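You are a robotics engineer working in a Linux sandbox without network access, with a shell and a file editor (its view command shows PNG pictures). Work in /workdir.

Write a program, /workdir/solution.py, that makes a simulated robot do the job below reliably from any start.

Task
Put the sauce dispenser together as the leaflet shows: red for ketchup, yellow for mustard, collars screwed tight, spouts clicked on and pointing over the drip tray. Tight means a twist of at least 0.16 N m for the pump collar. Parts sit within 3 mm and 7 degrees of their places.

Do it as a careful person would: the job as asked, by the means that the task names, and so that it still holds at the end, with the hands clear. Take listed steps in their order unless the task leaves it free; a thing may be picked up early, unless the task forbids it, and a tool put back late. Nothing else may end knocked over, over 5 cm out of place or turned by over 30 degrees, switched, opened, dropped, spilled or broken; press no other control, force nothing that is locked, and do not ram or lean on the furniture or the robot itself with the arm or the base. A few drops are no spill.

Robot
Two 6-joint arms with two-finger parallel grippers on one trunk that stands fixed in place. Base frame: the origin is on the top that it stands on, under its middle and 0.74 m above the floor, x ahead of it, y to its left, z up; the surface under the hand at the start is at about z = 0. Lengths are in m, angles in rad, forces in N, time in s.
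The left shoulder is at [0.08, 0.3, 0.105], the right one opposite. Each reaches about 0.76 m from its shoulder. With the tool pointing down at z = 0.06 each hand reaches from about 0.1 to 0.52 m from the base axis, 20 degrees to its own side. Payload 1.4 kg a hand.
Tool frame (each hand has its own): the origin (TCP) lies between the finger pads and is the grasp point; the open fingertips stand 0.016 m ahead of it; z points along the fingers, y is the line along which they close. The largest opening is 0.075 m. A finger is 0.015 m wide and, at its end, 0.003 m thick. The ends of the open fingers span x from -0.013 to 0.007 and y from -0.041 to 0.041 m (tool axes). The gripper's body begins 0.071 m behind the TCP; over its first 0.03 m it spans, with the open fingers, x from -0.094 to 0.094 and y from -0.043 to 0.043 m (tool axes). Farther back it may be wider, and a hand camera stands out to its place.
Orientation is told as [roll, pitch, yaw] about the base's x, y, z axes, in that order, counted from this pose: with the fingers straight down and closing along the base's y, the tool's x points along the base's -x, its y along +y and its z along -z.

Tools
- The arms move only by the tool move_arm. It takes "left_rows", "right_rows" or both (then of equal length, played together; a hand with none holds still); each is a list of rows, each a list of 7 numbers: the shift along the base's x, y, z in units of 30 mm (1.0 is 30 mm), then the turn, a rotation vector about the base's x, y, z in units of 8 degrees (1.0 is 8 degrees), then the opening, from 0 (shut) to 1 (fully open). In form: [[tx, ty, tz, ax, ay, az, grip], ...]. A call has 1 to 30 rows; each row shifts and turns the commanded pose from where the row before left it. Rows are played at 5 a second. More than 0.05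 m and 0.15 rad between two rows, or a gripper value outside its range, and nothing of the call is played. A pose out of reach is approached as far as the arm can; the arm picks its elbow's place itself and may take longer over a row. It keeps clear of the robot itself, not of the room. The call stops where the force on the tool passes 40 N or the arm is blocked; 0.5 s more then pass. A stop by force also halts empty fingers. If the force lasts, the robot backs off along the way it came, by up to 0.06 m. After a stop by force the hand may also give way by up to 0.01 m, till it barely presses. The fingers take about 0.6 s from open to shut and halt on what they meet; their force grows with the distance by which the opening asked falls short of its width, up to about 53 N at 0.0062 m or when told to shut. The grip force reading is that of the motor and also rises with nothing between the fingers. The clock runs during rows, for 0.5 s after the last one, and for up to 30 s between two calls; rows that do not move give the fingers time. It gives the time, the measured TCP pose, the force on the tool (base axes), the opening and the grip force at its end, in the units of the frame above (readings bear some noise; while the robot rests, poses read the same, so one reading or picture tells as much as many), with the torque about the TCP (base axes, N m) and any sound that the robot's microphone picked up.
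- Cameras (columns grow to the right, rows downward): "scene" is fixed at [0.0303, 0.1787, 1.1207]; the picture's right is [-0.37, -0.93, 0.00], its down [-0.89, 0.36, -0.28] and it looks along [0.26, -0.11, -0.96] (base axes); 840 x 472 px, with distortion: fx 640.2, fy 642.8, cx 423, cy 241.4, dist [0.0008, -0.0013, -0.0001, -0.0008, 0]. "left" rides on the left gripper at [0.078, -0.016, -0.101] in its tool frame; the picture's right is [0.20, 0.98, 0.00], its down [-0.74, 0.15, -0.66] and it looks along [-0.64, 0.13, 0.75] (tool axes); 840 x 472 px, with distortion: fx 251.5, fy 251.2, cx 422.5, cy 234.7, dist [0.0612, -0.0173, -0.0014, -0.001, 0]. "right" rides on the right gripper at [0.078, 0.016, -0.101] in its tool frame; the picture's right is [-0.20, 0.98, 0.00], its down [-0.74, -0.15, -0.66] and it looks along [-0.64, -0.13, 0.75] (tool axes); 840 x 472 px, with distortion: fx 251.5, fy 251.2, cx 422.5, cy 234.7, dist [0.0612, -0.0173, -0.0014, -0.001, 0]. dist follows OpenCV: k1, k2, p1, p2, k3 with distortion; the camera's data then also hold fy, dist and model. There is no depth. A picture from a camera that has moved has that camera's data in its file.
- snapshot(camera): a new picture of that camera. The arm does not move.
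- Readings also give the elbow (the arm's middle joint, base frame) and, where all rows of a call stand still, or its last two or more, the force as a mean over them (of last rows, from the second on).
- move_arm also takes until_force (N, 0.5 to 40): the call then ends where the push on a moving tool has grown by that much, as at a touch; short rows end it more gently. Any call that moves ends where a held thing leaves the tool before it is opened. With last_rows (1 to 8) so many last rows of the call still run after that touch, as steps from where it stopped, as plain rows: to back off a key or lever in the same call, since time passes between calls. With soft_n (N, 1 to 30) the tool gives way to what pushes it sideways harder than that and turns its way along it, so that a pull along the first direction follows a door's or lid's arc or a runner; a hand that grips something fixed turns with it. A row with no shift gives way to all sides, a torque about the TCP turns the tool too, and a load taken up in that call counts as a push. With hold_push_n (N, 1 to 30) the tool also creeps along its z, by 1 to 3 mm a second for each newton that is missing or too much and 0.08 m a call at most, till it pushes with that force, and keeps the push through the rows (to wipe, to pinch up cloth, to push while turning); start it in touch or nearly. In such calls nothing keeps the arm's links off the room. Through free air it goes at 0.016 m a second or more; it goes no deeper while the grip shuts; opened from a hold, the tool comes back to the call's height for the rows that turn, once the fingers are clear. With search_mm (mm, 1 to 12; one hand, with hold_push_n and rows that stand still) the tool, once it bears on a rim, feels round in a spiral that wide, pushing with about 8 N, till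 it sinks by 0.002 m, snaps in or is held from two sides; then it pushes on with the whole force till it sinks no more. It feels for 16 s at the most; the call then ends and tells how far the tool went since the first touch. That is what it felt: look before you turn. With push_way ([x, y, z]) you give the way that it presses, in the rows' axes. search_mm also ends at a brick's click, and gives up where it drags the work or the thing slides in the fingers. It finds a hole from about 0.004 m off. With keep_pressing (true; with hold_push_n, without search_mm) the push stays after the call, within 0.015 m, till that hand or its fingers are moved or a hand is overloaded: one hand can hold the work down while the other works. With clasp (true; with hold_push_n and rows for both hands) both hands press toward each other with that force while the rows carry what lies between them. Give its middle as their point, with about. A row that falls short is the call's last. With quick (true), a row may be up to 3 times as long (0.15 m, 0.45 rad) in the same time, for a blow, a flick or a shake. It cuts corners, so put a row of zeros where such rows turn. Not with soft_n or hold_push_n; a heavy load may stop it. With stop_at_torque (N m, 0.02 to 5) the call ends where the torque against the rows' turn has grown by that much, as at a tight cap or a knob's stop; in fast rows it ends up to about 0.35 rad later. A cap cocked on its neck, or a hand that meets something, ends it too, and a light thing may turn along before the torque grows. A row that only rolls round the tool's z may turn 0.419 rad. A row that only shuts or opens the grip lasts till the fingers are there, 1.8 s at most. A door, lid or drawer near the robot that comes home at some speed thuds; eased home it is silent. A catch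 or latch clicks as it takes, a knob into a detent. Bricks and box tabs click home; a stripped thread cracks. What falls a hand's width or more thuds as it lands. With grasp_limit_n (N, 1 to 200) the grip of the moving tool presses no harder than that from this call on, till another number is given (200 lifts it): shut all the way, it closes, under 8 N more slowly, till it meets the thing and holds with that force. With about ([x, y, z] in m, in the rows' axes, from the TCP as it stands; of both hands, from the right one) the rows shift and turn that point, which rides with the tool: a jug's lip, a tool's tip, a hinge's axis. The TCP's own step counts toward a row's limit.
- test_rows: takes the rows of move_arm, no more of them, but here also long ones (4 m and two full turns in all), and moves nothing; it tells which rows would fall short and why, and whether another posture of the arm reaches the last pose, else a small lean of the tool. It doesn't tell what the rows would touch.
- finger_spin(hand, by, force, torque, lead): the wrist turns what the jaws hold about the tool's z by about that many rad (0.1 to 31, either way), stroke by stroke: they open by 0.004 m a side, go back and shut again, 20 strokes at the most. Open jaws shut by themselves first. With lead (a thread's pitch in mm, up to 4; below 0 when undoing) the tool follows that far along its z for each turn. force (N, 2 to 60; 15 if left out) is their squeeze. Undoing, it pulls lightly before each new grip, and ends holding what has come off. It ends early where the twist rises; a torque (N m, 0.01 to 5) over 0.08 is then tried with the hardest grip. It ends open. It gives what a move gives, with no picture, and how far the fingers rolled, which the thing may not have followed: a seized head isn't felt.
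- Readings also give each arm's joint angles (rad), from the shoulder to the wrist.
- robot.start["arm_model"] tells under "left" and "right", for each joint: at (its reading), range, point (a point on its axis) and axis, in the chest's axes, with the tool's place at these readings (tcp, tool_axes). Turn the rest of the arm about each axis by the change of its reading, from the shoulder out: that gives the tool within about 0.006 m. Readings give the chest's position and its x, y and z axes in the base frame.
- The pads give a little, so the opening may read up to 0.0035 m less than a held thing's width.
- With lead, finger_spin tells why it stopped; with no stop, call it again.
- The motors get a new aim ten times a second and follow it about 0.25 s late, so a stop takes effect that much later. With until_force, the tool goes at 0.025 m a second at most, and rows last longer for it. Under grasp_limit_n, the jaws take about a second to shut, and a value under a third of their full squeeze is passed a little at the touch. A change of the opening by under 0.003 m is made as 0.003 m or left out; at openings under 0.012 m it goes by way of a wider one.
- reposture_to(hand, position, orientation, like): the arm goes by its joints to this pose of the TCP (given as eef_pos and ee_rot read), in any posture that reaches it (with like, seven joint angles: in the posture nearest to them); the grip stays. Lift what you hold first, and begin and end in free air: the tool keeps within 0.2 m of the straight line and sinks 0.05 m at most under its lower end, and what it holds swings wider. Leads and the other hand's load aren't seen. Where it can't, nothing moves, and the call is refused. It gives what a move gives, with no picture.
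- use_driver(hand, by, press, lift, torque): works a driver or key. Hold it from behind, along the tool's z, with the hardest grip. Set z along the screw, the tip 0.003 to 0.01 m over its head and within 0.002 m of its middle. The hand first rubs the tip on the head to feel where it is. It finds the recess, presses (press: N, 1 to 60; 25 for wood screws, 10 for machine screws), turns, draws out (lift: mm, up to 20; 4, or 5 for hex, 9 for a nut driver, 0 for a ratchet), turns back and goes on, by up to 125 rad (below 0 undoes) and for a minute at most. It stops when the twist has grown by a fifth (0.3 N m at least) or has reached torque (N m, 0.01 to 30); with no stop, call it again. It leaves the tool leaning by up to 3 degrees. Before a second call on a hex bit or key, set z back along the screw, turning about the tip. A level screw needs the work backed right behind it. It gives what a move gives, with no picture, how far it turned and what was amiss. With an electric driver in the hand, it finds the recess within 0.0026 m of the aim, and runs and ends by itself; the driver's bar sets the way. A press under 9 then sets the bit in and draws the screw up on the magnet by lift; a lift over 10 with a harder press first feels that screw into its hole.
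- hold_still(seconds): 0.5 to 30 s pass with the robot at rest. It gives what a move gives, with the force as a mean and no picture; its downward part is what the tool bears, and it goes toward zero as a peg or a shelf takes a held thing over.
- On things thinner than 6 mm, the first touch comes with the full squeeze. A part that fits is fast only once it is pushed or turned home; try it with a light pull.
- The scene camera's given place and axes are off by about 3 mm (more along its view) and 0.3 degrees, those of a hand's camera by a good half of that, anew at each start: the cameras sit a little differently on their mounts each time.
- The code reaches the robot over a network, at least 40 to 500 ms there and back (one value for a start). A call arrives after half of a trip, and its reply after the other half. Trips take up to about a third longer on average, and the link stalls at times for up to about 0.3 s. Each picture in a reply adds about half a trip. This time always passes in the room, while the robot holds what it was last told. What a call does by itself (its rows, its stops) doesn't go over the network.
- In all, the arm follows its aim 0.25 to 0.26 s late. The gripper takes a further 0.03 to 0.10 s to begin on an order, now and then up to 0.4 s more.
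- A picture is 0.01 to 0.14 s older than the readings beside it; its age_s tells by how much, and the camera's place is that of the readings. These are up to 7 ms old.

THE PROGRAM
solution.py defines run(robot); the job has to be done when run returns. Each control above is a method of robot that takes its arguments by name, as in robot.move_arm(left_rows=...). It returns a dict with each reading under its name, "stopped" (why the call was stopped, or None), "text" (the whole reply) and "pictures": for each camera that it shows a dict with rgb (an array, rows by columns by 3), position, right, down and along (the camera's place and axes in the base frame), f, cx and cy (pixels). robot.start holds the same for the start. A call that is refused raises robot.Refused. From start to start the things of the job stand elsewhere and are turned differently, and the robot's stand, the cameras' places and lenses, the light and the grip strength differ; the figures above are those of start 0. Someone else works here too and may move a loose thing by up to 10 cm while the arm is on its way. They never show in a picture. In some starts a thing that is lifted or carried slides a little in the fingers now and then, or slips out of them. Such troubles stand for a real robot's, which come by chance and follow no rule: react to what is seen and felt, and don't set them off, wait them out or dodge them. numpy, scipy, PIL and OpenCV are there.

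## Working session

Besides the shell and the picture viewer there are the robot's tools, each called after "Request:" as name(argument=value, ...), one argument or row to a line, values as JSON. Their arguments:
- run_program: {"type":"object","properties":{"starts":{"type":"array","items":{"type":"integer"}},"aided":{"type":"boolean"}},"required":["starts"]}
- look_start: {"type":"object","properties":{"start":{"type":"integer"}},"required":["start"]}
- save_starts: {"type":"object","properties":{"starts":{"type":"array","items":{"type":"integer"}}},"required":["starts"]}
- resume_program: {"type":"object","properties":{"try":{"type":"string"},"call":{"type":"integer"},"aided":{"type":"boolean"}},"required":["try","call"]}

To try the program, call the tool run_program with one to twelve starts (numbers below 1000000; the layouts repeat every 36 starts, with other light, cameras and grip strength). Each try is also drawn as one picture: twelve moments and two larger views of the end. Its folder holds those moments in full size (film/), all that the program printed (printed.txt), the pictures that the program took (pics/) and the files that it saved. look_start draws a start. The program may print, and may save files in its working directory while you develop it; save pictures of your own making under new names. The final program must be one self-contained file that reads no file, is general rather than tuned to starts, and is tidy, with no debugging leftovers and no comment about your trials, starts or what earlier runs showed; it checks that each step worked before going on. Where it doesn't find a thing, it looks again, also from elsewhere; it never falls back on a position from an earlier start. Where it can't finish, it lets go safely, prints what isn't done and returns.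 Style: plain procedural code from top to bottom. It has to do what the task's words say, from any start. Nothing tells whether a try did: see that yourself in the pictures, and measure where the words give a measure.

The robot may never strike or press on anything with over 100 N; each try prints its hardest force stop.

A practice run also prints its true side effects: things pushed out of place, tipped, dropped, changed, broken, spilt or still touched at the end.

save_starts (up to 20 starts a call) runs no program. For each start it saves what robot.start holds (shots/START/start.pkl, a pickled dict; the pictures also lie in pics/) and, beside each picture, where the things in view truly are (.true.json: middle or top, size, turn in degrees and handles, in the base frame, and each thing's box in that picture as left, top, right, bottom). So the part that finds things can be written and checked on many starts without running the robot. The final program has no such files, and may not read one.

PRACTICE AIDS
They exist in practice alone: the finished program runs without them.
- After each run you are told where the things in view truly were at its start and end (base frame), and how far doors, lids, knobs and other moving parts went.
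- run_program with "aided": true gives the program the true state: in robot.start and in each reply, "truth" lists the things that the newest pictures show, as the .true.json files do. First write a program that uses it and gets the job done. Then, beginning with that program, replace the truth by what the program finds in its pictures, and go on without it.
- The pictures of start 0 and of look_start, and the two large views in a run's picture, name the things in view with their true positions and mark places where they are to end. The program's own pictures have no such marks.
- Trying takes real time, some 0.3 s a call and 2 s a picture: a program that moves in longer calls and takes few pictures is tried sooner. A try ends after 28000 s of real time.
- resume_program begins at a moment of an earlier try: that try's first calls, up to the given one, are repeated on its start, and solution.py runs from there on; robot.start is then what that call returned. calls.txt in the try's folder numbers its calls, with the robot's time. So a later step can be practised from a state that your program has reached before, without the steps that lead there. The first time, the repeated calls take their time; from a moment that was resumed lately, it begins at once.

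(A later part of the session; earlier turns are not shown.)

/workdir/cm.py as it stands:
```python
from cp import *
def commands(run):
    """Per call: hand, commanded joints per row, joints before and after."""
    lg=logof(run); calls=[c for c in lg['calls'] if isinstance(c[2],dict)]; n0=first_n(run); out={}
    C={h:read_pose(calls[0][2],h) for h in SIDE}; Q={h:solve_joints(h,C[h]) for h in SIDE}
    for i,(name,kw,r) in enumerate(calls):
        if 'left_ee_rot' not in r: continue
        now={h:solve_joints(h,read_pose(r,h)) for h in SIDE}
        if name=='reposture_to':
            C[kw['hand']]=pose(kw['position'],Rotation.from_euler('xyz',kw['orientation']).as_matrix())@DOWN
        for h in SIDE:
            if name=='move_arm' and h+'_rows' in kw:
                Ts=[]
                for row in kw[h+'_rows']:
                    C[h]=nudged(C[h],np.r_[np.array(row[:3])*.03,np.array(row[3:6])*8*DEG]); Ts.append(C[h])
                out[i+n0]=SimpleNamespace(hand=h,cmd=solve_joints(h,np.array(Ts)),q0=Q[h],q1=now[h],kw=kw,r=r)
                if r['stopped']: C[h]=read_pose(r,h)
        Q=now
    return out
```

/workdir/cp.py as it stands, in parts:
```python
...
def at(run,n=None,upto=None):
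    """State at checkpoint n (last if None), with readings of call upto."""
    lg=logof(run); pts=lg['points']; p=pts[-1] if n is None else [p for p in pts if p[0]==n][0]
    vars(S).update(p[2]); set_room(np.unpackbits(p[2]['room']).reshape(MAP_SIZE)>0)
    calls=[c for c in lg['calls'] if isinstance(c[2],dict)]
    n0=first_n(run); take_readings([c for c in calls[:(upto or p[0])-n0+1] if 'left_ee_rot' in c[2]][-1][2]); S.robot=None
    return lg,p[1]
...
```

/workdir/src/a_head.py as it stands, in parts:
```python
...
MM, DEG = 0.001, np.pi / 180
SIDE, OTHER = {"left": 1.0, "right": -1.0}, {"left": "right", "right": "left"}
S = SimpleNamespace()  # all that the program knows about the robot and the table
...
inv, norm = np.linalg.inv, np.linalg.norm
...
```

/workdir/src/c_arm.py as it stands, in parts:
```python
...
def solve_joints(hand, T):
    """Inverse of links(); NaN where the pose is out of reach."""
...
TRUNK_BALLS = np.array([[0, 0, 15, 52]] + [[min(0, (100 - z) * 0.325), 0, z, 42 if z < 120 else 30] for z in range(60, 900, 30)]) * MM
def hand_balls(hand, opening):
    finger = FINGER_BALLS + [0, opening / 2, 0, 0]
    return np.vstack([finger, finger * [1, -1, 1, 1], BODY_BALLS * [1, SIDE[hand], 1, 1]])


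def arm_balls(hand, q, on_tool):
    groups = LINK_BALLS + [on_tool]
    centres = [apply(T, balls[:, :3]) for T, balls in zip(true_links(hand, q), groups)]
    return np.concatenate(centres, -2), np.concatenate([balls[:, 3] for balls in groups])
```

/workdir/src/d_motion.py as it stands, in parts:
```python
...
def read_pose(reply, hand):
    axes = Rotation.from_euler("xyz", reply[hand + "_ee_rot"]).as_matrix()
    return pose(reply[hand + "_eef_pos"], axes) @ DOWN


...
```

```bash
cd /workdir && cat > t.py <<'EOF'
from cm import *
def gaps(hand,q,op,Q):
    S.calibration={h:np.zeros(15) for h in SIDE}; S.slack={h:np.eye(4) for h in SIDE}
    c,r=arm_balls(hand,q,hand_balls(hand,op)); o=OTHER[hand]; co,ro=arm_balls(o,Q[o],hand_balls(o,.075))
    def g(c,r,c2,r2,k=0):
        d=norm(c[:,None]-c2,axis=2)-r[:,None]-r2; i,j=np.unravel_index(d.argmin(),d.shape); return f"{d.min()/MM:.0f}({i+k},{j})"
    return 'own',g(c[13:],r[13:],c[:6],r[:6],13),'trunk',g(c,r,TRUNK_BALLS[:,:3],TRUNK_BALLS[:,3]),'other',g(c,r,co,ro)
for run in ('021_start8','019_start21'):
    at(run); c=commands(run); k=0
    for n,x in c.items():
        if "robot's body" in x.r['text']:
            k+=1
            if k%3: continue
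            Q={h:solve_joints(h,read_pose(x.r,h)) for h in SIDE}
            print(n,x.q1.round(2),'at',*gaps(x.hand,x.q1,.064,Q),'| cmd',*gaps(x.hand,x.cmd[-1],.064,Q))
EOF
python3 t.py | sed 's/  */ /g' | head -12
```

```text
777 [ 0.79 -0.67 2.6 0.95 0.3 0.74] at own 3(20,0) trunk 116(6,9) other 264(6,6) | cmd own 3(20,0) trunk 113(6,9) other 261(6,6)
789 [ 0.78 -0.41 2.45 1.27 0.37 1.86] at own 4(18,0) trunk 167(6,10) other 310(6,6) | cmd own 6(20,0) trunk 171(6,10) other 313(6,6)
792 [ 0.78 -0.41 2.45 1.27 0.37 1.86] at own 4(18,0) trunk 167(6,10) other 310(6,6) | cmd own 6(20,0) trunk 171(6,10) other 313(6,6)
799 [ 1.57 -0.45 2.36 1.44 -0.57 -1.84] at own 9(32,1) trunk 160(6,9) other 287(6,6) | cmd own 3(32,1) trunk 169(6,9) other 295(6,6)
828 [ 1.36 -0.49 2.42 1.32 -0.55 -1.64] at own 6(34,1) trunk 144(6,9) other 275(6,6) | cmd own -1(32,0) trunk 148(6,9) other 278(6,6)
832 [ 1.33 -0.47 2.42 1.32 -0.56 -1.63] at own 6(34,1) trunk 147(6,9) other 279(6,6) | cmd own -0(32,0) trunk 148(6,9) other 279(6,6)
835 [ 1.31 -0.47 2.42 1.34 -0.58 -1.63] at own 6(34,1) trunk 147(6,9) other 280(6,6) | cmd own -0(32,0) trunk 148(6,9) other 279(6,6)
853 [ 0.92 -0.4 2.48 1.17 -0.42 -1.49] at own -0(32,0) trunk 167(6,10) other 307(6,6) | cmd own 1(32,0) trunk 152(6,9) other 288(6,6)
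857 [ 0.9 -0.4 2.48 1.17 -0.42 -1.47] at own -0(32,0) trunk 167(6,10) other 308(6,6) | cmd own 10(25,0) trunk 163(6,10) other 302(6,6)
863 [ 0.54 -0.75 2.58 1.05 0.31 0.93] at own -12(20,0) trunk 134(6,9) other 285(6,6) | cmd own 3(16,0) trunk 110(6,9) other 260(6,6)
866 [ 0.54 -0.75 2.58 1.05 0.31 0.93] at own -12(20,0) trunk 134(6,9) other 286(6,6) | cmd own 3(16,0) trunk 110(6,9) other 260(6,6)
877 [ 0.28 -0.68 2.68 0.92 0.29 1.09] at own -24(22,0) trunk 176(6,9) other 327(6,6) | cmd own -17(18,0) trunk 139(6,9) other 290(6,6)
```

```bash
cd /workdir && wc -l src/* && cat src/a_head.py src/b_shapes.py src/c_arm.py
```

```text
   74 src/a_head.py
  159 src/b_shapes.py
  111 src/c_arm.py
  162 src/d_motion.py
  246 src/e_sight.py
  104 src/f_plan.py
  206 src/g_find.py
  118 src/h_calib.py
  122 src/i_grasp.py
  477 src/j_handle.py
  142 src/k_job.py
 1921 total
"""Assembles the sauce dispenser in the leaflet's order.

Poses are 4x4 matrices in a frame whose z = 0 is the table top. The scene camera maps
the table, the hand cameras calibrate the arms on that map, and every part is then
picked, lined up over its place by sight, fitted and checked.
"""
from itertools import combinations
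from types import SimpleNamespace

import cv2
import numpy as np
from scipy import ndimage
from scipy.linalg import block_diag
from scipy.spatial.transform import Rotation

MM, DEG = 0.001, np.pi / 180
SIDE, OTHER = {"left": 1.0, "right": -1.0}, {"left": "right", "right": "left"}
S = SimpleNamespace()  # all that the program knows about the robot and the table


# ---------------------------------------------------------------- geometry

def shift(x=0.0, y=0.0, z=0.0):
    T = np.tile(np.eye(4), np.broadcast(x, y, z).shape + (1, 1))
    T[..., 0, 3], T[..., 1, 3], T[..., 2, 3] = x, y, z
    return T


def turn(axis, angle):
    i, j = {"x": (1, 2), "y": (2, 0), "z": (0, 1)}[axis]
    T = np.tile(np.eye(4), np.shape(angle) + (1, 1))
    T[..., i, i] = T[..., j, j] = np.cos(angle)
    T[..., j, i], T[..., i, j] = np.sin(angle), -np.sin(angle)
    return T


def pose(place, axes):
    T = shift(*place)
    T[:3, :3] = axes
    return T


def apply(T, points):
    return points @ np.swapaxes(T[..., :3, :3], -1, -2) + (T[..., None, :3, 3] if T.ndim > 2 else T[:3, 3])


def nudged(T, step):
    """T shifted by step[:3] and turned about its own origin by step[3:], in the outer axes."""
    return pose(T[:3, 3] + step[:3], cv2.Rodrigues(np.array(step[3:], float))[0] @ T[:3, :3])


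def difference(T, origin):
    """The step that nudges origin to T."""
    return np.r_[T[:3, 3] - origin[:3, 3], Rotation.from_matrix(T[:3, :3] @ origin[:3, :3].T).as_rotvec()]


def axes_along(direction):
    z = direction / norm(direction)
    x = np.cross([0, 1, 0] if abs(z[1]) < 0.9 else [1, 0, 0], z)
    x /= norm(x)
    return np.array([x, np.cross(z, x), z]).T


def heading(T):
    return np.arctan2(T[1, 0], T[0, 0])


def leaning(T):
    return np.arccos(np.clip(T[2, 2], -1, 1))


inv, norm = np.linalg.inv, np.linalg.norm
DOWN = turn("y", np.pi)


# ---------------------------------------------------------------- the parts' shapes (mm)

def solid(form, T, size):
    return SimpleNamespace(form=form, T=T, back=inv(T), size=np.array(size, float) * MM)


def cylinder(radius, z0, z1, x=0, y=0, top=None):
    return solid("cylinder", shift(x * MM, y * MM, z0 * MM), [radius, top or radius, z1 - z0])


def tube(radius, a, b):
    along = np.subtract(b, a)
    return solid("cylinder", pose(np.multiply(a, MM), axes_along(along)), [radius, radius, norm(along)])


def box(low, high):
    return solid("box", shift(*np.add(low, high) / 2 * MM), np.subtract(high, low) / 2)


def ring(radius, z, x=0, y=0):
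    return solid("ring", shift(x * MM, y * MM, z * MM), [radius])


def coil(radius, wire, z):
    return solid("coil", shift(z=z * MM), [radius, wire])


def rim(x, y, z):
    return solid("rim", shift(z=z * MM), [x, y, 0])


SHAPES = {
    "dispenser": [box([-115, -18.4, 0], [115, 81.6, 90]), box([-99, -81.3, 0], [99, -18.4, 9])]
    + [s for x in (-60, 60) for s in (cylinder(24, 90, 104, x, 31.6), ring(18.4, 104, x, 31.6))],
    "tray": [box([-93.6, -23.6, 2.5], [93.6, 23.6, 22]), rim(92, 22, 22)],
    "barrel": [cylinder(18, 2.3, 75), cylinder(23, 75, 79), cylinder(18, 79, 97), ring(13.9, 97),
               cylinder(15.8, 0, 2.3, top=18)],
    "ball": [solid("sphere", shift(z=9.5 * MM), [9.5])],
    "spring": [cylinder(13, 0, 40)],
    "plunger": [cylinder(10.8, 0, 2.3, top=13), cylinder(13, 2.3, 16), cylinder(6.8, 16, 78), cylinder(6.8, 78, 80, top=5)],
    "collar": [cylinder(29, 0, 18.7), cylinder(29, 18.7, 23, top=23.7), cylinder(23.7, 23, 40), ring(7.4, 40)],
    "spout": [cylinder(17, 0, 26), cylinder(17, 26, 30, top=14), tube(4.2, [0, 0, 19.5], [0, -73, 19.5]),
              tube(4.2, [0, -73, 19.5], [0, -81, 9.3])],
    "rest": [box([-50, -20, 0], [50, 20, 14])],
}
LABELS = {"red": box([-105, -18.7, 50], [-15, -18.4, 75]), "yellow": box([15, -18.7, 50], [105, -18.4, 75])}
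SHAPES["dispenser"] += LABELS.values()
COILS = [coil(12, 1, z) for z in np.linspace(1, 39, 7)]  # what is seen of a spring
PLACES = {"front": shift(0, -51.5 * MM), "red": shift(-60 * MM, 31.6 * MM), "yellow": shift(60 * MM, 31.6 * MM)}

ANGLES = (np.arange(48) + 0.5) * 2 * np.pi / 48
CIRCLE = np.c_[np.cos(ANGLES), np.sin(ANGLES), 0 * ANGLES]
CORNERS = np.array([[x, y, z] for x in (-1, 1) for y in (-1, 1) for z in (-1, 1)], float)
BOX_EDGES = [(a, b) for a in CORNERS for b in CORNERS if (b >= a).all() and (b - a).sum() == 2]
RIM_EDGES = [(a, b) for a, b in BOX_EDGES if b[2] < 0]


def corners(s):
    """Points whose convex hull is the solid."""
    if s.form == "box":
        return apply(s.T, np.vstack([np.linspace(a, b, 9) for a, b in BOX_EDGES]) * s.size)
    if s.form == "sphere":
        return apply(s.T, np.vstack([CIRCLE[::3] * np.cos(a) + [0, 0, np.sin(a)] for a in np.arange(-3, 4) / 2]) * s.size)
    return apply(s.T, np.vstack([CIRCLE[::2] * s.size[0], CIRCLE[::2] * s.size[1] + [0, 0, s.size[2]]]))


SOLIDS = {kind: [s for s in shape if s.form not in ("ring", "rim")] for kind, shape in SHAPES.items()}  # the others are mere edges
HULLS = {kind: [corners(s) for s in solids] for kind, solids in SOLIDS.items()}
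POINTS = {kind: np.vstack(hulls) for kind, hulls in HULLS.items()}
MIDDLE = {kind: (points.min(0) + points.max(0)) / 2 for kind, points in POINTS.items()}
RADIUS = {kind: norm(points - MIDDLE[kind], axis=1).max() for kind, points in POINTS.items()}


def distance_to(kind, points):
    """Signed distance of points (in the part's frame) from the part."""
    nearest = np.full(points.shape[:-1], np.inf)
    for s in SOLIDS[kind]:
        p = apply(s.back, points)
        if s.form == "box":
            d = abs(p) - s.size
        elif s.form == "sphere":
            d = norm(p, axis=-1, keepdims=True) - s.size
        else:
            d = np.stack([norm(p[..., :2], axis=-1) - s.size[:2].max(), abs(p[..., 2] - s.size[2] / 2) - s.size[2] / 2], -1)
        nearest = np.minimum(nearest, norm(np.maximum(d, 0), axis=-1) + np.minimum(d.max(-1), 0))
    return nearest


def hides(kind, points, eye):
    """Which points the part hides from the eye (all in the part's frame)."""
    hidden = np.zeros(len(points), bool)
    for s in SOLIDS[kind]:
        p = apply(s.back, points)
        ray = apply(s.back, eye) - p + 1e-12
        enter, leave = np.zeros(len(p)), np.ones(len(p))
        slabs = []
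        if s.form == "box":
            slabs = [(k, 2e-5 - s.size[k], s.size[k] - 2e-5) for k in range(3)]
        else:
            n = 3 if s.form == "sphere" else 2
            a, b = (ray[:, :n] ** 2).sum(1), (p[:, :n] * ray[:, :n]).sum(1)
            root = np.sqrt(np.maximum(b * b - a * ((p[:, :n] ** 2).sum(1) - (s.size[:2].min() - 2e-4) ** 2), 0))
            enter, leave = np.maximum(enter, (-b - root) / a), np.minimum(leave, (root - b) / a)
            if n == 2:
                slabs = [(2, 2e-5, s.size[2] - 2e-5)]
        for k, low, high in slabs:
            t0, t1 = (low - p[:, k]) / ray[:, k], (high - p[:, k]) / ray[:, k]
            enter, leave = np.maximum(enter, np.minimum(t0, t1)), np.minimum(leave, np.maximum(t0, t1))
        hidden |= leave > enter + 1e-6
    return hidden


def mirrored_horizon(eye):
    """On a mirror ball of radius 1: the border of the part that doesn't show the table."""
    normals = eye / norm(eye) + CIRCLE
    return normals / norm(normals, axis=1, keepdims=True)


def outline(kind, eye):
    """The part's edges and silhouette as seen from the eye: points, and steps to their neighbours."""
    points, steps = [], []
    for s in COILS if kind == "spring" else SHAPES[kind]:
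        e = apply(s.back, eye)
        rings, lines = [], []
        if s.form == "ring":
            rings = [CIRCLE * s.size]
        elif s.form == "coil":
            across = np.cross(CIRCLE[:, [1, 0, 2]] * [-1, 1, 0], CIRCLE * s.size[0] - e)
            rings = [CIRCLE * s.size[0] + side * s.size[1] * across / norm(across, axis=1, keepdims=True) for side in (-1, 1)]
        elif s.form == "sphere":
            rings = [mirrored_horizon(e) * s.size]
        elif s.form in ("box", "rim"):
            lines = np.array(BOX_EDGES if s.form == "box" else RIM_EDGES) * s.size
        else:
            rings = [CIRCLE * s.size[0], CIRCLE * s.size[1] + [0, 0, s.size[2]]]
            for side in (-1, 1):
                a = np.arctan2(e[1], e[0]) + side * np.arccos(min(1, s.size[0] / (norm(e[:2]) + 1e-9)))
                out = np.array([np.cos(a), np.sin(a), 0])
                lines.append((out * s.size[0], out * s.size[1] + [0, 0, s.size[2]]))
        for r in rings:
            points.append(apply(s.T, r))
            steps.append((np.roll(r, -1, 0) - np.roll(r, 1, 0)) / 2 @ s.T[:3, :3].T)
        for a, b in lines:
            n = min(int(norm(b - a) / (2.5 * MM)), 40)
            if n:
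                points.append(apply(s.T, a + (b - a) * (np.arange(n)[:, None] + 0.5) / n))
                steps.append(np.tile(s.T[:3, :3] @ (b - a) / n, (n, 1)))
    return np.vstack(points), np.vstack(steps)


def new_thing(kind, colour):
    """state is loose, held or fitted; a fitted part has a place, and a seat in the dispenser's frame."""
    return SimpleNamespace(kind=kind, colour=colour, T=np.eye(4), state="loose", place=None)


def middle_of(thing):
    return apply(thing.T, MIDDLE[thing.kind])


# ---------------------------------------------------------------- the arms

# Joints: base, shoulder, elbow, wrist pitch, wrist yaw, roll.
SHOULDER, UPPER_ARM, FOREARM, FOREARM_BEND, WRIST = shift(0.02, 0, 0.1053), 0.264, 0.2522, 0.2405, 0.0742
TCP_ON_WRIST = shift(0.0445, 0, 0.166)
JOINT_LOW = np.array([-2.58, -1.535, 0.3, -1.535, -1.535, -2.059])
JOINT_HIGH = np.array([2.58, 2.059, 3.05, 1.535, 1.535, 2.059])
FRICTION = np.array([6.5, 22, 17, 22, 15, 11]) * 1e-3  # how far a moving joint trails its command
DROOP = np.array([0, -4, 1, -1, 0, 0]) * 1e-3  # where the command lies when friction bears nothing
KICK = np.array([14, 40, 31, 39, 30, 24]) * 1e-3  # the short pulse that just frees a joint
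JUMP = np.array([3, 3.5, 4, 2.5, 2, 2.5]) * 1e-3  # how unevenly it then moves
STIFFNESS = np.array([80, 80, 80, 10, 10, 10.0])
SAG = np.array([0.4, 0.4, 0.7]) * DEG
FULL_OPENING = 0.075
# Calibration of an arm: joint offsets, shift of its base, shift and turn of its camera.
ARM_DOUBT = np.r_[np.array([0.5, 0.5, 0.5, 3, 3, 3]) * DEG, [15 * MM] * 3, [1.5 * MM] * 3, [0.2 * DEG] * 3]


def base_of(hand):
    return np.array([0.06, 0.3 * SIDE[hand], 0.0])


def links(hand, q):
    """Frames at the shoulder, the elbow, the wrist's pitch joint, its middle, and the tool."""
    shoulder = shift(*base_of(hand)) @ turn("z", q[..., 0]) @ SHOULDER @ turn("y", q[..., 1])
    elbow = shoulder @ shift(z=UPPER_ARM) @ turn("y", q[..., 2] - FOREARM_BEND)
    pitch = elbow @ shift(z=FOREARM) @ turn("y", q[..., 3] + FOREARM_BEND)
    wrist = pitch @ shift(z=WRIST)
    return shoulder, elbow, pitch, wrist, wrist @ turn("x", -q[..., 4]) @ turn("z", -q[..., 5]) @ TCP_ON_WRIST


def solve_joints(hand, T):
    """Inverse of links(); NaN where the pose is out of reach."""
    w = (T @ inv(TCP_ON_WRIST))[..., :3, 3] - base_of(hand)
    swing = np.arctan2(w[..., 1], w[..., 0])
    local = turn("z", -swing) @ T
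    pitch = np.arctan2(local[..., 0, 2], local[..., 2, 2]) % (2 * np.pi)
    x = np.hypot(w[..., 0], w[..., 1]) - SHOULDER[0, 3] - WRIST * np.sin(pitch)
    z = w[..., 2] - SHOULDER[2, 3] - WRIST * np.cos(pitch)
    cosine = (x * x + z * z - UPPER_ARM ** 2 - FOREARM ** 2) / (2 * UPPER_ARM * FOREARM)
    bend = np.arccos(np.where(abs(cosine) < 1, cosine, np.nan))
    lift = np.arctan2(x, z) - np.arctan2(FOREARM * np.sin(bend), UPPER_ARM + FOREARM * np.cos(bend))
    return np.stack([swing, lift, bend + FOREARM_BEND, pitch - lift - bend - FOREARM_BEND,
                     np.arcsin(np.clip(local[..., 1, 2], -1, 1)), -np.arctan2(local[..., 1, 0], local[..., 1, 1])], -1)


def joint_room(q):
    return np.nan_to_num(np.minimum(q - JOINT_LOW, JOINT_HIGH - q).min(-1), nan=-1.0)


def joint_error(q, calibration):
    """True joint angles less the read ones."""
    lever = np.sin(np.cumsum(q[..., 1:4], -1) - [0, FOREARM_BEND, 0])
    error = np.zeros(q.shape) + calibration[:6]
    error[..., 1:4] += SAG * lever @ np.array([[0.6, 0, 0], [0.4, 1, 0], [0, 0, 1]])
    return error


def true_links(hand, q, calibration=None):
    calibration = S.calibration[hand] if calibration is None else calibration
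    base = S.slack[hand] @ shift(*calibration[6:9])
    return [base @ T for T in links(hand, q + joint_error(q, calibration))]


def tool_at(hand, q):
    return true_links(hand, q)[-1]


def joints_for(hand, T):
    """The joint readings at which the tool truly stands at T."""
    calibration = S.calibration[hand]
    q = solve_joints(hand, shift(*-calibration[6:9]) @ inv(S.slack[hand]) @ T)
    return q - joint_error(q - joint_error(q, calibration), calibration)


def camera_at(hand, q, calibration):
    return true_links(hand, q, calibration)[-1] @ nudged(S.mount[hand], calibration[9:])


def jacobian(hand, point):
    """How a point that rides on the tool shifts and turns with each joint."""
    frames = tool_at(hand, S.q[hand] + np.vstack([np.zeros(6), np.eye(6) * 1e-5])) @ shift(*point)
    return np.array([difference(T, frames[0]) for T in frames[1:]]).T / 1e-5


# Balls (x, y, z, radius in mm) that fill the robot. A finger's y counts from its pad.
FINGER_BALLS = np.array([[2, 1, 12, 4], [2, 1, 3, 5], [-7, 1, 2, 5], [1, 2, -12, 7], [-14, 2, -12, 7],
                         [-2, 5, -28, 10], [-20, 5, -28, 10], [-5, 10, -45, 13], [-28, 10, -45, 13],
                         [-7, 12, -60, 14], [-30, 12, -60, 14], [-55, 12, -62, 14]]) * MM
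BODY_BALLS = np.array([[x, y, -80, 18] for x in (-10, -44, -78) for y in (-28, 0, 28)]
                      + [[-44.5, 0, z, 34] for z in (-112, -140, -170)]
                      + [[84, -17, -107, 17], [52, -12, -114, 11], [25, -8, -120, 11], [0, -4, -125, 11]]) * MM
LINK_BALLS = [np.array(balls) * MM for balls in (
    [[0, 0, -50, 48], [0, 0, 0, 50], [0, 0, 60, 42], [0, 0, 115, 38], [0, 0, 170, 42], [0, 0, 220, 52]],
    [[0, 0, 0, 54], [-40, 0, 40, 45], [-45, 0, 90, 38], [-32, 0, 140, 36], [-18, 0, 190, 38]],
    [[0, 0, 0, 46]], [[-55, 0, -5, 42]])]
ARM_BALL_COUNT = sum(len(balls) for balls in LINK_BALLS)
TRUNK_BALLS = np.array([[0, 0, 15, 52]] + [[min(0, (100 - z) * 0.325), 0, z, 42 if z < 120 else 30] for z in range(60, 900, 30)]) * MM


def hand_balls(hand, opening):
    finger = FINGER_BALLS + [0, opening / 2, 0, 0]
    return np.vstack([finger, finger * [1, -1, 1, 1], BODY_BALLS * [1, SIDE[hand], 1, 1]])


def arm_balls(hand, q, on_tool):
    groups = LINK_BALLS + [on_tool]
    centres = [apply(T, balls[:, :3]) for T, balls in zip(true_links(hand, q), groups)]
    return np.concatenate(centres, -2), np.concatenate([balls[:, 3] for balls in groups])
```

```bash
cd /workdir && cat src/d_motion.py src/e_sight.py
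```

```text
# ---------------------------------------------------------------- moving

def read_pose(reply, hand):
    axes = Rotation.from_euler("xyz", reply[hand + "_ee_rot"]).as_matrix()
    return pose(reply[hand + "_eef_pos"], axes) @ DOWN


def take_readings(reply):
    S.reply = reply
    S.snaps += "snap" in reply["text"] or "click" in reply["text"]
    for hand in SIDE:
        S.q[hand] = solve_joints(hand, read_pose(reply, hand))
        S.opening[hand] = reply[hand + "_opening"]
        if S.held[hand]:
            S.held[hand].T = tool_now(hand) @ S.held[hand].in_hand


def begin(robot):
    S.robot, S.snaps, S.scene_error, S.room = robot, 0, np.zeros(6), np.ones(MAP_SIZE)
    S.things, S.missing, S.ghosts, S.failed = [], [new_thing(*wanted) for wanted in WANTED], [], []
    S.dispenser = S.missing[0]
    S.q, S.opening, S.held, S.synced = {}, {}, dict.fromkeys(SIDE), dict.fromkeys(SIDE, False)
    S.grip = dict.fromkeys(SIDE, 1.0)
    S.kick = {hand: np.array([KICK, KICK]) for hand in SIDE}
    S.calibration = {hand: np.zeros(15) for hand in SIDE}
    S.slack = {hand: np.eye(4) for hand in SIDE}  # what the last picture showed of an arm's remaining error
    take_readings(robot.start)
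    S.home, S.command = dict(S.q), dict(S.q)
    S.mount = {hand: inv(read_pose(robot.start, hand)) @ camera_pose(robot.start["pictures"][hand]) for hand in SIDE}


def tool_now(hand):
    return tool_at(hand, S.q[hand])


def rows_through(hand, commands):
    """Rows of move_arm that take the commanded joint angles through the given ones."""
    rows, before = [], S.command[hand]
    for q in np.clip(commands, JOINT_LOW + 0.004, JOINT_HIGH - 0.004):
        for count in range(1, 200):
            poses = links(hand, np.linspace(before, q, count + 1))[-1]
            shifts = np.diff(poses[:, :3, 3], axis=0)
            turns = Rotation.from_matrix(poses[1:, :3, :3] @ np.swapaxes(poses[:-1, :3, :3], 1, 2)).as_rotvec()
            if norm(shifts, axis=1).max() < 0.048 and norm(turns, axis=1).max() < 0.145:
                break
        rows += np.c_[shifts / 0.03, turns / (8 * DEG), [S.grip[hand]] * count].tolist()
        before = q
    S.command[hand] = before
    return rows


def send(hand, commands, **options):
    """Plays joint commands. False if the call was cut short; the command is then no longer known."""
    rows = rows_through(hand, commands)
    for k in range(0, len(rows), 30):
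        take_readings(S.robot.move_arm(**{hand + "_rows": rows[k:k + 30]}, **options))
        if S.reply["stopped"] or "robot's body" in S.reply["text"] or (abs(S.q[hand] - S.command[hand]) > 0.35).any():
            S.command[hand], S.synced[hand] = S.q[hand].copy(), False
            return False
    return True


def resync(hand):
    """Where the command isn't known: commands the pose that the hand has."""
    if S.synced[hand]:
        return
    q = np.clip(S.q[hand], JOINT_LOW + 0.05, JOINT_HIGH - 0.05)
    T = links(hand, q)[-1]
    angles = Rotation.from_matrix((T @ inv(DOWN))[:3, :3]).as_euler("xyz")
    try:
        take_readings(S.robot.reposture_to(hand=hand, position=T[:3, 3].tolist(), orientation=angles.tolist(),
                                           like=S.reply[hand + "_joint angles"]))
    except S.robot.Refused:
        return
    S.command[hand], S.synced[hand] = q, True


def leading(hand, path):
    """Commands for a path of joint readings, each leading its joint by the friction."""
    before, lead, commands = S.q[hand], np.zeros(6), []
    for q in path:
        moving = abs(q - before) > 2.5e-3
        lead = np.where(moving, np.sign(q - before) * FRICTION, lead)
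        before = np.where(moving, q, before)
        commands.append(q + lead)
    return np.array(commands + commands[-1:]) + DROOP


def follow(hand, path):
    """Moves along a path of joint readings. The last command lies where friction holds the joints best."""
    resync(hand)
    return send(hand, [*leading(hand, path), path[-1] + DROOP])


def relax(hand):
    resync(hand)
    send(hand, [S.q[hand] + DROOP])


def line_to(hand, goal, step=12 * MM):
    """Joint readings along the straight line to the goal, or None if it leaves the arm's reach."""
    start = tool_now(hand)
    whole = difference(goal, start)
    count = int(max(norm(whole[:3]) / step, norm(whole[3:]) / (6 * step))) + 1
    path = joints_for(hand, np.array([nudged(start, whole * min(k / (count - 0.6), 1)) for k in range(1, count + 1)]))
    return path if joint_room(path).min() > -0.03 else None


def glide(hand, goal, step=12 * MM):
    path = line_to(hand, goal, step)
    return path is not None and follow(hand, path)


def pulse(hand, steps):
    """Jogs joints by small steps: a short command past their stiction, then back to rest."""
    resync(hand)
    start, way = S.q[hand], np.sign(steps)
    which = (way > 0).astype(int), np.arange(6)
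    rest = start + DROOP + steps
    send(hand, [rest + way * S.kick[hand][which], rest])
    short = (start + steps - S.q[hand]) * way
    S.kick[hand][which] = np.clip(S.kick[hand][which] + np.clip(0.8 * short, -4e-3, 4e-3), 0.6 * KICK, 1.6 * KICK)


JOINT_SETS = [list(joints) for n in (1, 2, 3, 4) for joints in combinations(range(6), n)]


def trim(hand, goal, point, weights):
    """Brings a point of the tool nearer to where the goal pose has it, by the joints that do so most surely.

    weights (6x6) says how much each part of the error matters.
    """
    J = weights @ jacobian(hand, point)
    wanted = weights @ difference(goal @ shift(*point), tool_now(hand) @ shift(*point))
    options = []
    for joints in JOINT_SETS:
        steps = np.zeros(6)
        steps[joints] = np.linalg.lstsq(J[:, joints], wanted, rcond=None)[0]
        scatter = norm(J, axis=0) * (steps != 0) * (JUMP + 0.2 * abs(steps))
        options.append((norm(J @ steps - wanted) ** 2 + 0.5 * scatter @ scatter, steps))
    steps = min(options, key=lambda option: option[0])[1]
    pulse(hand, steps * min(1, 0.03 / abs(steps).max()))


def settle(hand, goal, within=1.5 * MM, tries=6):
    """Brings the tool to the goal by its readings. True if it gets that close."""
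    weights = np.diag([1, 1, 1, 0.03, 0.03, 0.03])
    for attempt in range(tries + 1):
        miss = norm(weights @ difference(goal, tool_now(hand)))
        if miss < within or attempt == tries:
            return miss < within
        if miss > 9 * MM:
            glide(hand, goal)
        else:
            trim(hand, goal, np.zeros(3), weights)


def set_grip(hand, opening, force=200):
    S.grip[hand] = float(np.clip(opening / FULL_OPENING, 0, 1))
    take_readings(S.robot.move_arm(**{hand + "_rows": [[0.0] * 6 + [S.grip[hand]]] * 2}, grasp_limit_n=force))


# ---------------------------------------------------------------- pictures

FINGER_HULLS = [np.array(points) * MM for points in (
    [[7, 0, 16], [7, 3, 16], [-4, 0, 15], [-4, 3, 15], [8, 0, -15], [8, 7, -15], [-22, 0, -15], [-22, 7, -15]],
    [[8, 0, -15], [8, 7, -15], [-22, 0, -15], [-22, 7, -15], [8, 25, -53], [8, 26, -70], [8, 0, -70], [-55, 0, -70],
     [-55, 26, -70]])]
BODY_HULL = corners(box([-94, -48, -110], [8, 48, -63]))


def camera_pose(picture):
    axes = np.array([picture["right"], picture["down"], picture["along"]]).T
    return pose(picture["position"], Rotation.from_matrix(axes).as_matrix())


def project(view, points):
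    p = (points - view.T[:3, 3]) @ view.T[:3, :3]
    xy = p[..., :2] / np.maximum(p[..., 2:], 1e-3)
    x, y = xy[..., 0], xy[..., 1]
    k1, k2, p1, p2, k3 = view.dist
    r2 = np.minimum(x * x + y * y, 4.2)
    scale = 1 + r2 * (k1 + r2 * (k2 + r2 * k3))
    bent = np.stack([x * scale + 2 * p1 * x * y + p2 * (r2 + 2 * x * x),
                     y * scale + p1 * (r2 + 2 * y * y) + 2 * p2 * x * y], -1)
    return np.clip(bent * view.f + view.centre, -3000, 3000)


def depth_in(view, points):
    return (points - view.T[:3, 3]) @ view.T[:3, 2]


def at_pixels(image, pixels, outside=0):
    x, y = np.round(pixels[..., 0]).astype(int), np.round(pixels[..., 1]).astype(int)
    inside = (x >= 2) & (y >= 2) & (x < image.shape[1] - 2) & (y < image.shape[0] - 2)
    return np.where(inside, image[y * inside, x * inside], outside)


def paint(mask, pixels):
    cv2.fillConvexPoly(mask, cv2.convexHull(np.round(pixels * 16).astype(np.int32)), 1, shift=4)


def robot_mask(view):
    """The pixels that the robot may cover."""
    mask = np.zeros(view.image.shape[:2], np.uint8)
    groups = [(TRUNK_BALLS[:, :3], TRUNK_BALLS[:, 3])]
    for hand in SIDE:
        centres, radii = arm_balls(hand, S.q[hand], hand_balls(hand, S.opening[hand]))
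        if hand == view.camera:
            tool = view.T @ inv(nudged(S.mount[hand], S.calibration[hand][9:]))
            fingers = [(hull + [0, S.opening[hand] / 2, 0]) * [1, s, 1] for hull in FINGER_HULLS for s in (-1, 1)]
            for hull in fingers + [BODY_HULL]:
                paint(mask, project(view, apply(tool, hull)))
            centres, radii = centres[:6], radii[:6]
        else:
            radii = radii + np.where(np.arange(len(radii)) < ARM_BALL_COUNT, 15, 8) * MM
        groups.append((centres, radii))
        plate = base_of(hand) + CORNERS * [0.04, 0.105, 0.002]
        if depth_in(view, plate).min() > 0.02:
            paint(mask, project(view, plate))
    for centres, radii in groups:
        for centre, radius in zip(centres - view.T[:3, 3], radii):
            if centre @ view.T[:3, 2] > 1.2 * radius:
                rim = CIRCLE[::3] @ axes_along(centre).T * radius / np.sqrt(1 - (radius / norm(centre)) ** 2)
                paint(mask, project(view, view.T[:3, 3] + centre + rim))
    return cv2.dilate(mask, np.ones((3, 3) if view.camera == "scene" else (7, 7))) > 0


def view_of(camera, picture):
    view = SimpleNamespace(camera=camera, image=cv2.GaussianBlur(picture["rgb"].astype(np.float32), (0, 0), 0.6),
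                           f=np.array([picture["f"], picture.get("fy", picture["f"])]),
                           centre=np.array([picture["cx"], picture["cy"]]), dist=picture.get("dist", np.zeros(5)),
                           given=camera_pose(picture), tones=None)
    if camera == "scene":
        view.T = nudged(view.given, S.scene_error)
    else:
        view.q = S.q[camera] = solve_joints(camera, view.given @ inv(S.mount[camera]))
        view.T = camera_at(camera, view.q, S.calibration[camera])
        if S.held[camera]:
            S.held[camera].T = tool_now(camera) @ S.held[camera].in_hand
    view.robot = robot_mask(view)
    view.n = D.n  #DEV
    return view


def look(camera):
    return view_of(camera, S.robot.snapshot(camera=camera)["pictures"][camera])


# ---------------------------------------------------------------- fitting shapes to edges

SWELL = 0.25  # by how many pixels light and blur may make a whole outline look wider or narrower
TRUST = 0.1  # neighbouring edge points err alike, so each counts for this much of a measurement
SHINY = ("ball", "spring")  # these mirror their surroundings and show few true edges


def in_the_way(view, points, but):
    """Which points other things hide."""
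    eye, hidden = view.T[:3, 3], np.zeros(len(points), bool)
    rays = (points - eye) / norm(points - eye, axis=1, keepdims=True)
    for thing in S.things:
        near = norm(np.cross(rays, middle_of(thing) - eye), axis=1) < RADIUS[thing.kind]
        if thing is not but and near.any():
            back = inv(thing.T)
            hidden[near] |= hides(thing.kind, apply(back, points[near]), apply(back, eye))
    return hidden


def edge_offsets(view, pixels, normals, reach, outermost):
    """Along each normal: the distance to the likeliest edge in the picture, and its strength."""
    pitch = 0.5 if reach <= 6 else 1.0
    along = np.arange(-reach - 1, reach + 1.01, pitch)
    profile = 0
    for side in (-1, 0, 1):
        grid = ((pixels + side * normals[:, ::-1] * [1, -1])[:, None] + along[:, None] * normals[:, None]).astype(np.float32)
        profile = profile + cv2.remap(view.image, grid, None, cv2.INTER_LINEAR, borderMode=cv2.BORDER_REPLICATE) / 3
    slope = norm(profile[:, 2:] - profile[:, :-2], axis=2) / (2 * pitch)
    before, here, after, along = slope[:, :-2], slope[:, 1:-1], slope[:, 2:], along[2:-2]
    merit = ((here >= before) & (here > after)) * np.sqrt(here)
    merit = np.minimum(merit, 3) * np.exp(along / 2 / reach) if outermost else merit * np.exp(-(along / reach) ** 2)
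    best = np.arange(len(pixels)), merit.argmax(1)
    a, b, c = before[best], here[best], after[best]
    return along[best[1]] + pitch * np.clip(0.5 * (a - c) / np.minimum(a - 2 * b + c, -1e-6), -0.5, 0.5), b * (merit[best] > 0)


def sharp_edges(kind, points, steps, eye):
    """Of a part's edges, those with something farther off behind them: its silhouette, and the near inside of the tray's rim."""
    across = np.cross(steps, points - eye)
    sides = (points - eye) @ (across / norm(across, axis=1, keepdims=True)).T
    sharp = np.minimum(sides.max(0), -sides.min(0)) < 0.3 * MM
    if kind == "tray":
        inner = (abs(points[:, :2]) < POINTS[kind].max(0)[:2] - MM).all(1)
        sharp = np.where(inner, across[:, 2] * np.cross(steps, points)[:, 2] < 0, sharp)
    return sharp


def edge_terms(view, thing, pivot, reach):
    """For the thing's visible edges: how they move as it shifts and turns about the pivot, and where the picture has them."""
    eye = apply(inv(thing.T), view.T[:3, 3])
    local, steps = outline(thing.kind, eye)
    points = apply(thing.T, local)
    pixels = project(view, points)
    seen = ~at_pixels(view.robot, pixels, True)
    if seen.sum() < 8:
        return None
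    tangents = (project(view, points + 0.1 * steps @ thing.T[:3, :3].T) - pixels) * 10
    length = norm(tangents, axis=1) + 1e-9
    normals = tangents[:, ::-1] * [1, -1] / length[:, None]
    normals *= np.sign(((pixels - pixels.mean(0)) * normals).sum(1, keepdims=True))
    if thing.kind in ("tray", "ball"):
        seen &= sharp_edges(thing.kind, local, steps, eye)
    if thing.kind != "spring":
        seen[seen] = ~hides(thing.kind, local[seen], eye)
    seen[seen] = ~in_the_way(view, points[seen], thing)
    if seen.sum() < 8:
        return None
    points, pixels, normals = points[seen], pixels[seen], normals[seen]
    pull = np.stack([((project(view, points + 1e-5 * e) - pixels) * normals).sum(1) / 1e-5 for e in np.eye(3)], 1)
    offsets, strength = edge_offsets(view, pixels, normals, reach, thing.kind == "ball")
    return SimpleNamespace(J=np.c_[pull, np.cross(points - pivot, pull)], offsets=offsets, strength=strength,
                           points=points, pixels=pixels, normals=normals, spacing=np.minimum(length[seen] / 3, 1))


def all_edges(view, things, pivot, reach):
    found = [terms for terms in (edge_terms(view, thing, pivot, reach) for thing in things) if terms]
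    return found and SimpleNamespace(**{name: np.concatenate([getattr(t, name) for t in found]) for name in vars(found[0])})


def edge_scorer(view, things):
    """The things' visible edge points, and a function that rates pixels for them by the edges that the picture has near there."""
    terms = all_edges(view, things, np.zeros(3), 2)
    if not terms:
        return np.zeros((0, 3)), lambda pixels: pixels.sum((-1, -2))
    dx, dy = (cv2.Sobel(view.image, -1, *d) / 8 for d in ((1, 0), (0, 1)))
    maps = [cv2.GaussianBlur(np.minimum(norm(dx * np.cos(a) + dy * np.sin(a), axis=2), 8), (0, 0), 3) for a in np.arange(4) * np.pi / 4]
    maps = np.array([m - across for m, across in zip(maps, maps[2:] + maps[:2])]) * ~view.robot
    bins = np.round(np.arctan2(terms.normals[::2, 1], terms.normals[::2, 0]) * 4 / np.pi).astype(int) % 4

    def rate(pixels):
        x, y = np.moveaxis(np.clip(pixels, 0, np.array(maps.shape[:0:-1]) - 1).astype(int), -1, 0)
        return maps[bins, y, x] @ terms.spacing[::2]

    return terms.points[::2], rate


def confirmed(found):
    """The share of the expected edges that the picture shows."""
    return sum(t.spacing @ ((abs(t.offsets) < 0.9) & (t.strength > 2.5)) for t in found) / (1 + sum(t.spacing.sum() for t in found))


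def robust(terms, residuals, reach):
    return terms.spacing * np.minimum(terms.strength / 8, 1) ** 2 / 0.6 ** 2 / (1 + (residuals / (0.35 * reach)) ** 2) ** 2


def refine(view, things, frame, doubt, start=np.zeros(6), reaches=(5, 3, 2, 2)):
    """The motion that lays the things, moved as one, over the picture's edges.

    doubt is the spread of its shift (mm) and turn (degrees) in the frame's axes, about the
    frame's origin. Also gives the share of the expected edges that the picture then confirms.
    """
    axes = np.kron(np.eye(2), frame[:3, :3])
    belief = block_diag(axes @ np.diag(np.multiply(doubt, [MM] * 3 + [DEG] * 3) ** -2) @ axes.T, SWELL ** -2)
    moved, x, match = SimpleNamespace(**vars(view)), np.array(start), 0.0
    for reach in reaches:
        moved.T = frame @ inv(nudged(frame, x)) @ view.T
        terms = all_edges(moved, things, frame[:3, 3], reach)
        if not terms:
            break
        J, step = np.c_[terms.J, np.ones(len(terms.J))], np.zeros(7)
        for _ in range(4):
            weighted = J.T * robust(terms, terms.offsets - J @ step, reach) * TRUST
            step = np.linalg.solve(weighted @ J + belief, weighted @ terms.offsets - belief @ np.r_[x, 0])
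        terms.offsets -= np.clip(step[6], -0.5, 0.5)
        x, match = x + step[:6], confirmed([terms])
    return nudged(frame, x) @ inv(frame), match


def likely_starts(view, things, frame, doubt):
    """Of many motions within about twice the doubt, some unlike ones that lay the things over edges."""
    points, rate = edge_scorer(view, things)
    spread = np.where(np.greater(doubt, 1), doubt, 0) * ([2 * MM] * 3 + [2 * DEG] * 3)
    steps = np.random.default_rng(0).normal(size=(4000, 6)) * spread @ np.kron(np.eye(2), frame[:3, :3].T)
    pixels = project(view, points + steps[:, None, :3] + np.cross(steps[:, None, 3:], points - frame[:3, 3]))
    chosen = []
    for k in np.argsort(-rate(pixels))[:150 if len(points) else 0]:
        if len(chosen) < 8 and all(norm(pixels[k] - pixels[other], axis=1).mean() > 5 for other in chosen):
            chosen.append(k)
    return steps[chosen]


def refit(view, things, frame, doubt, start, enough=0.65):
    """refine(), but where the fit is poor it is tried again from other starts."""
    fits = [refine(view, things, frame, doubt, start, (7, 4, 2, 2))]
    if fits[0][1] < enough:
        fits += [refine(view, things, frame, np.multiply(doubt, 2), other, (7, 4, 2, 2)) for other in likely_starts(view, things, frame, doubt)]
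        log("    refit", things[0].kind, np.round([fit[1] for fit in fits], 2))  #DEV
    best = max(fits, key=lambda fit: fit[1])
    return best if best[1] > fits[0][1] + 0.05 else fits[0]


def fit_near(view, thing, nominal, frame, doubt, enough=0.55):
    """Fits the thing to the picture, from where it is believed to be and drawn toward the nominal pose."""
    start = difference(thing.T @ inv(nominal) @ frame, frame)
    thing.T = nominal
    motion, match = refit(view, [thing], frame, doubt, start, enough)
    thing.T = motion @ nominal
    return match
```

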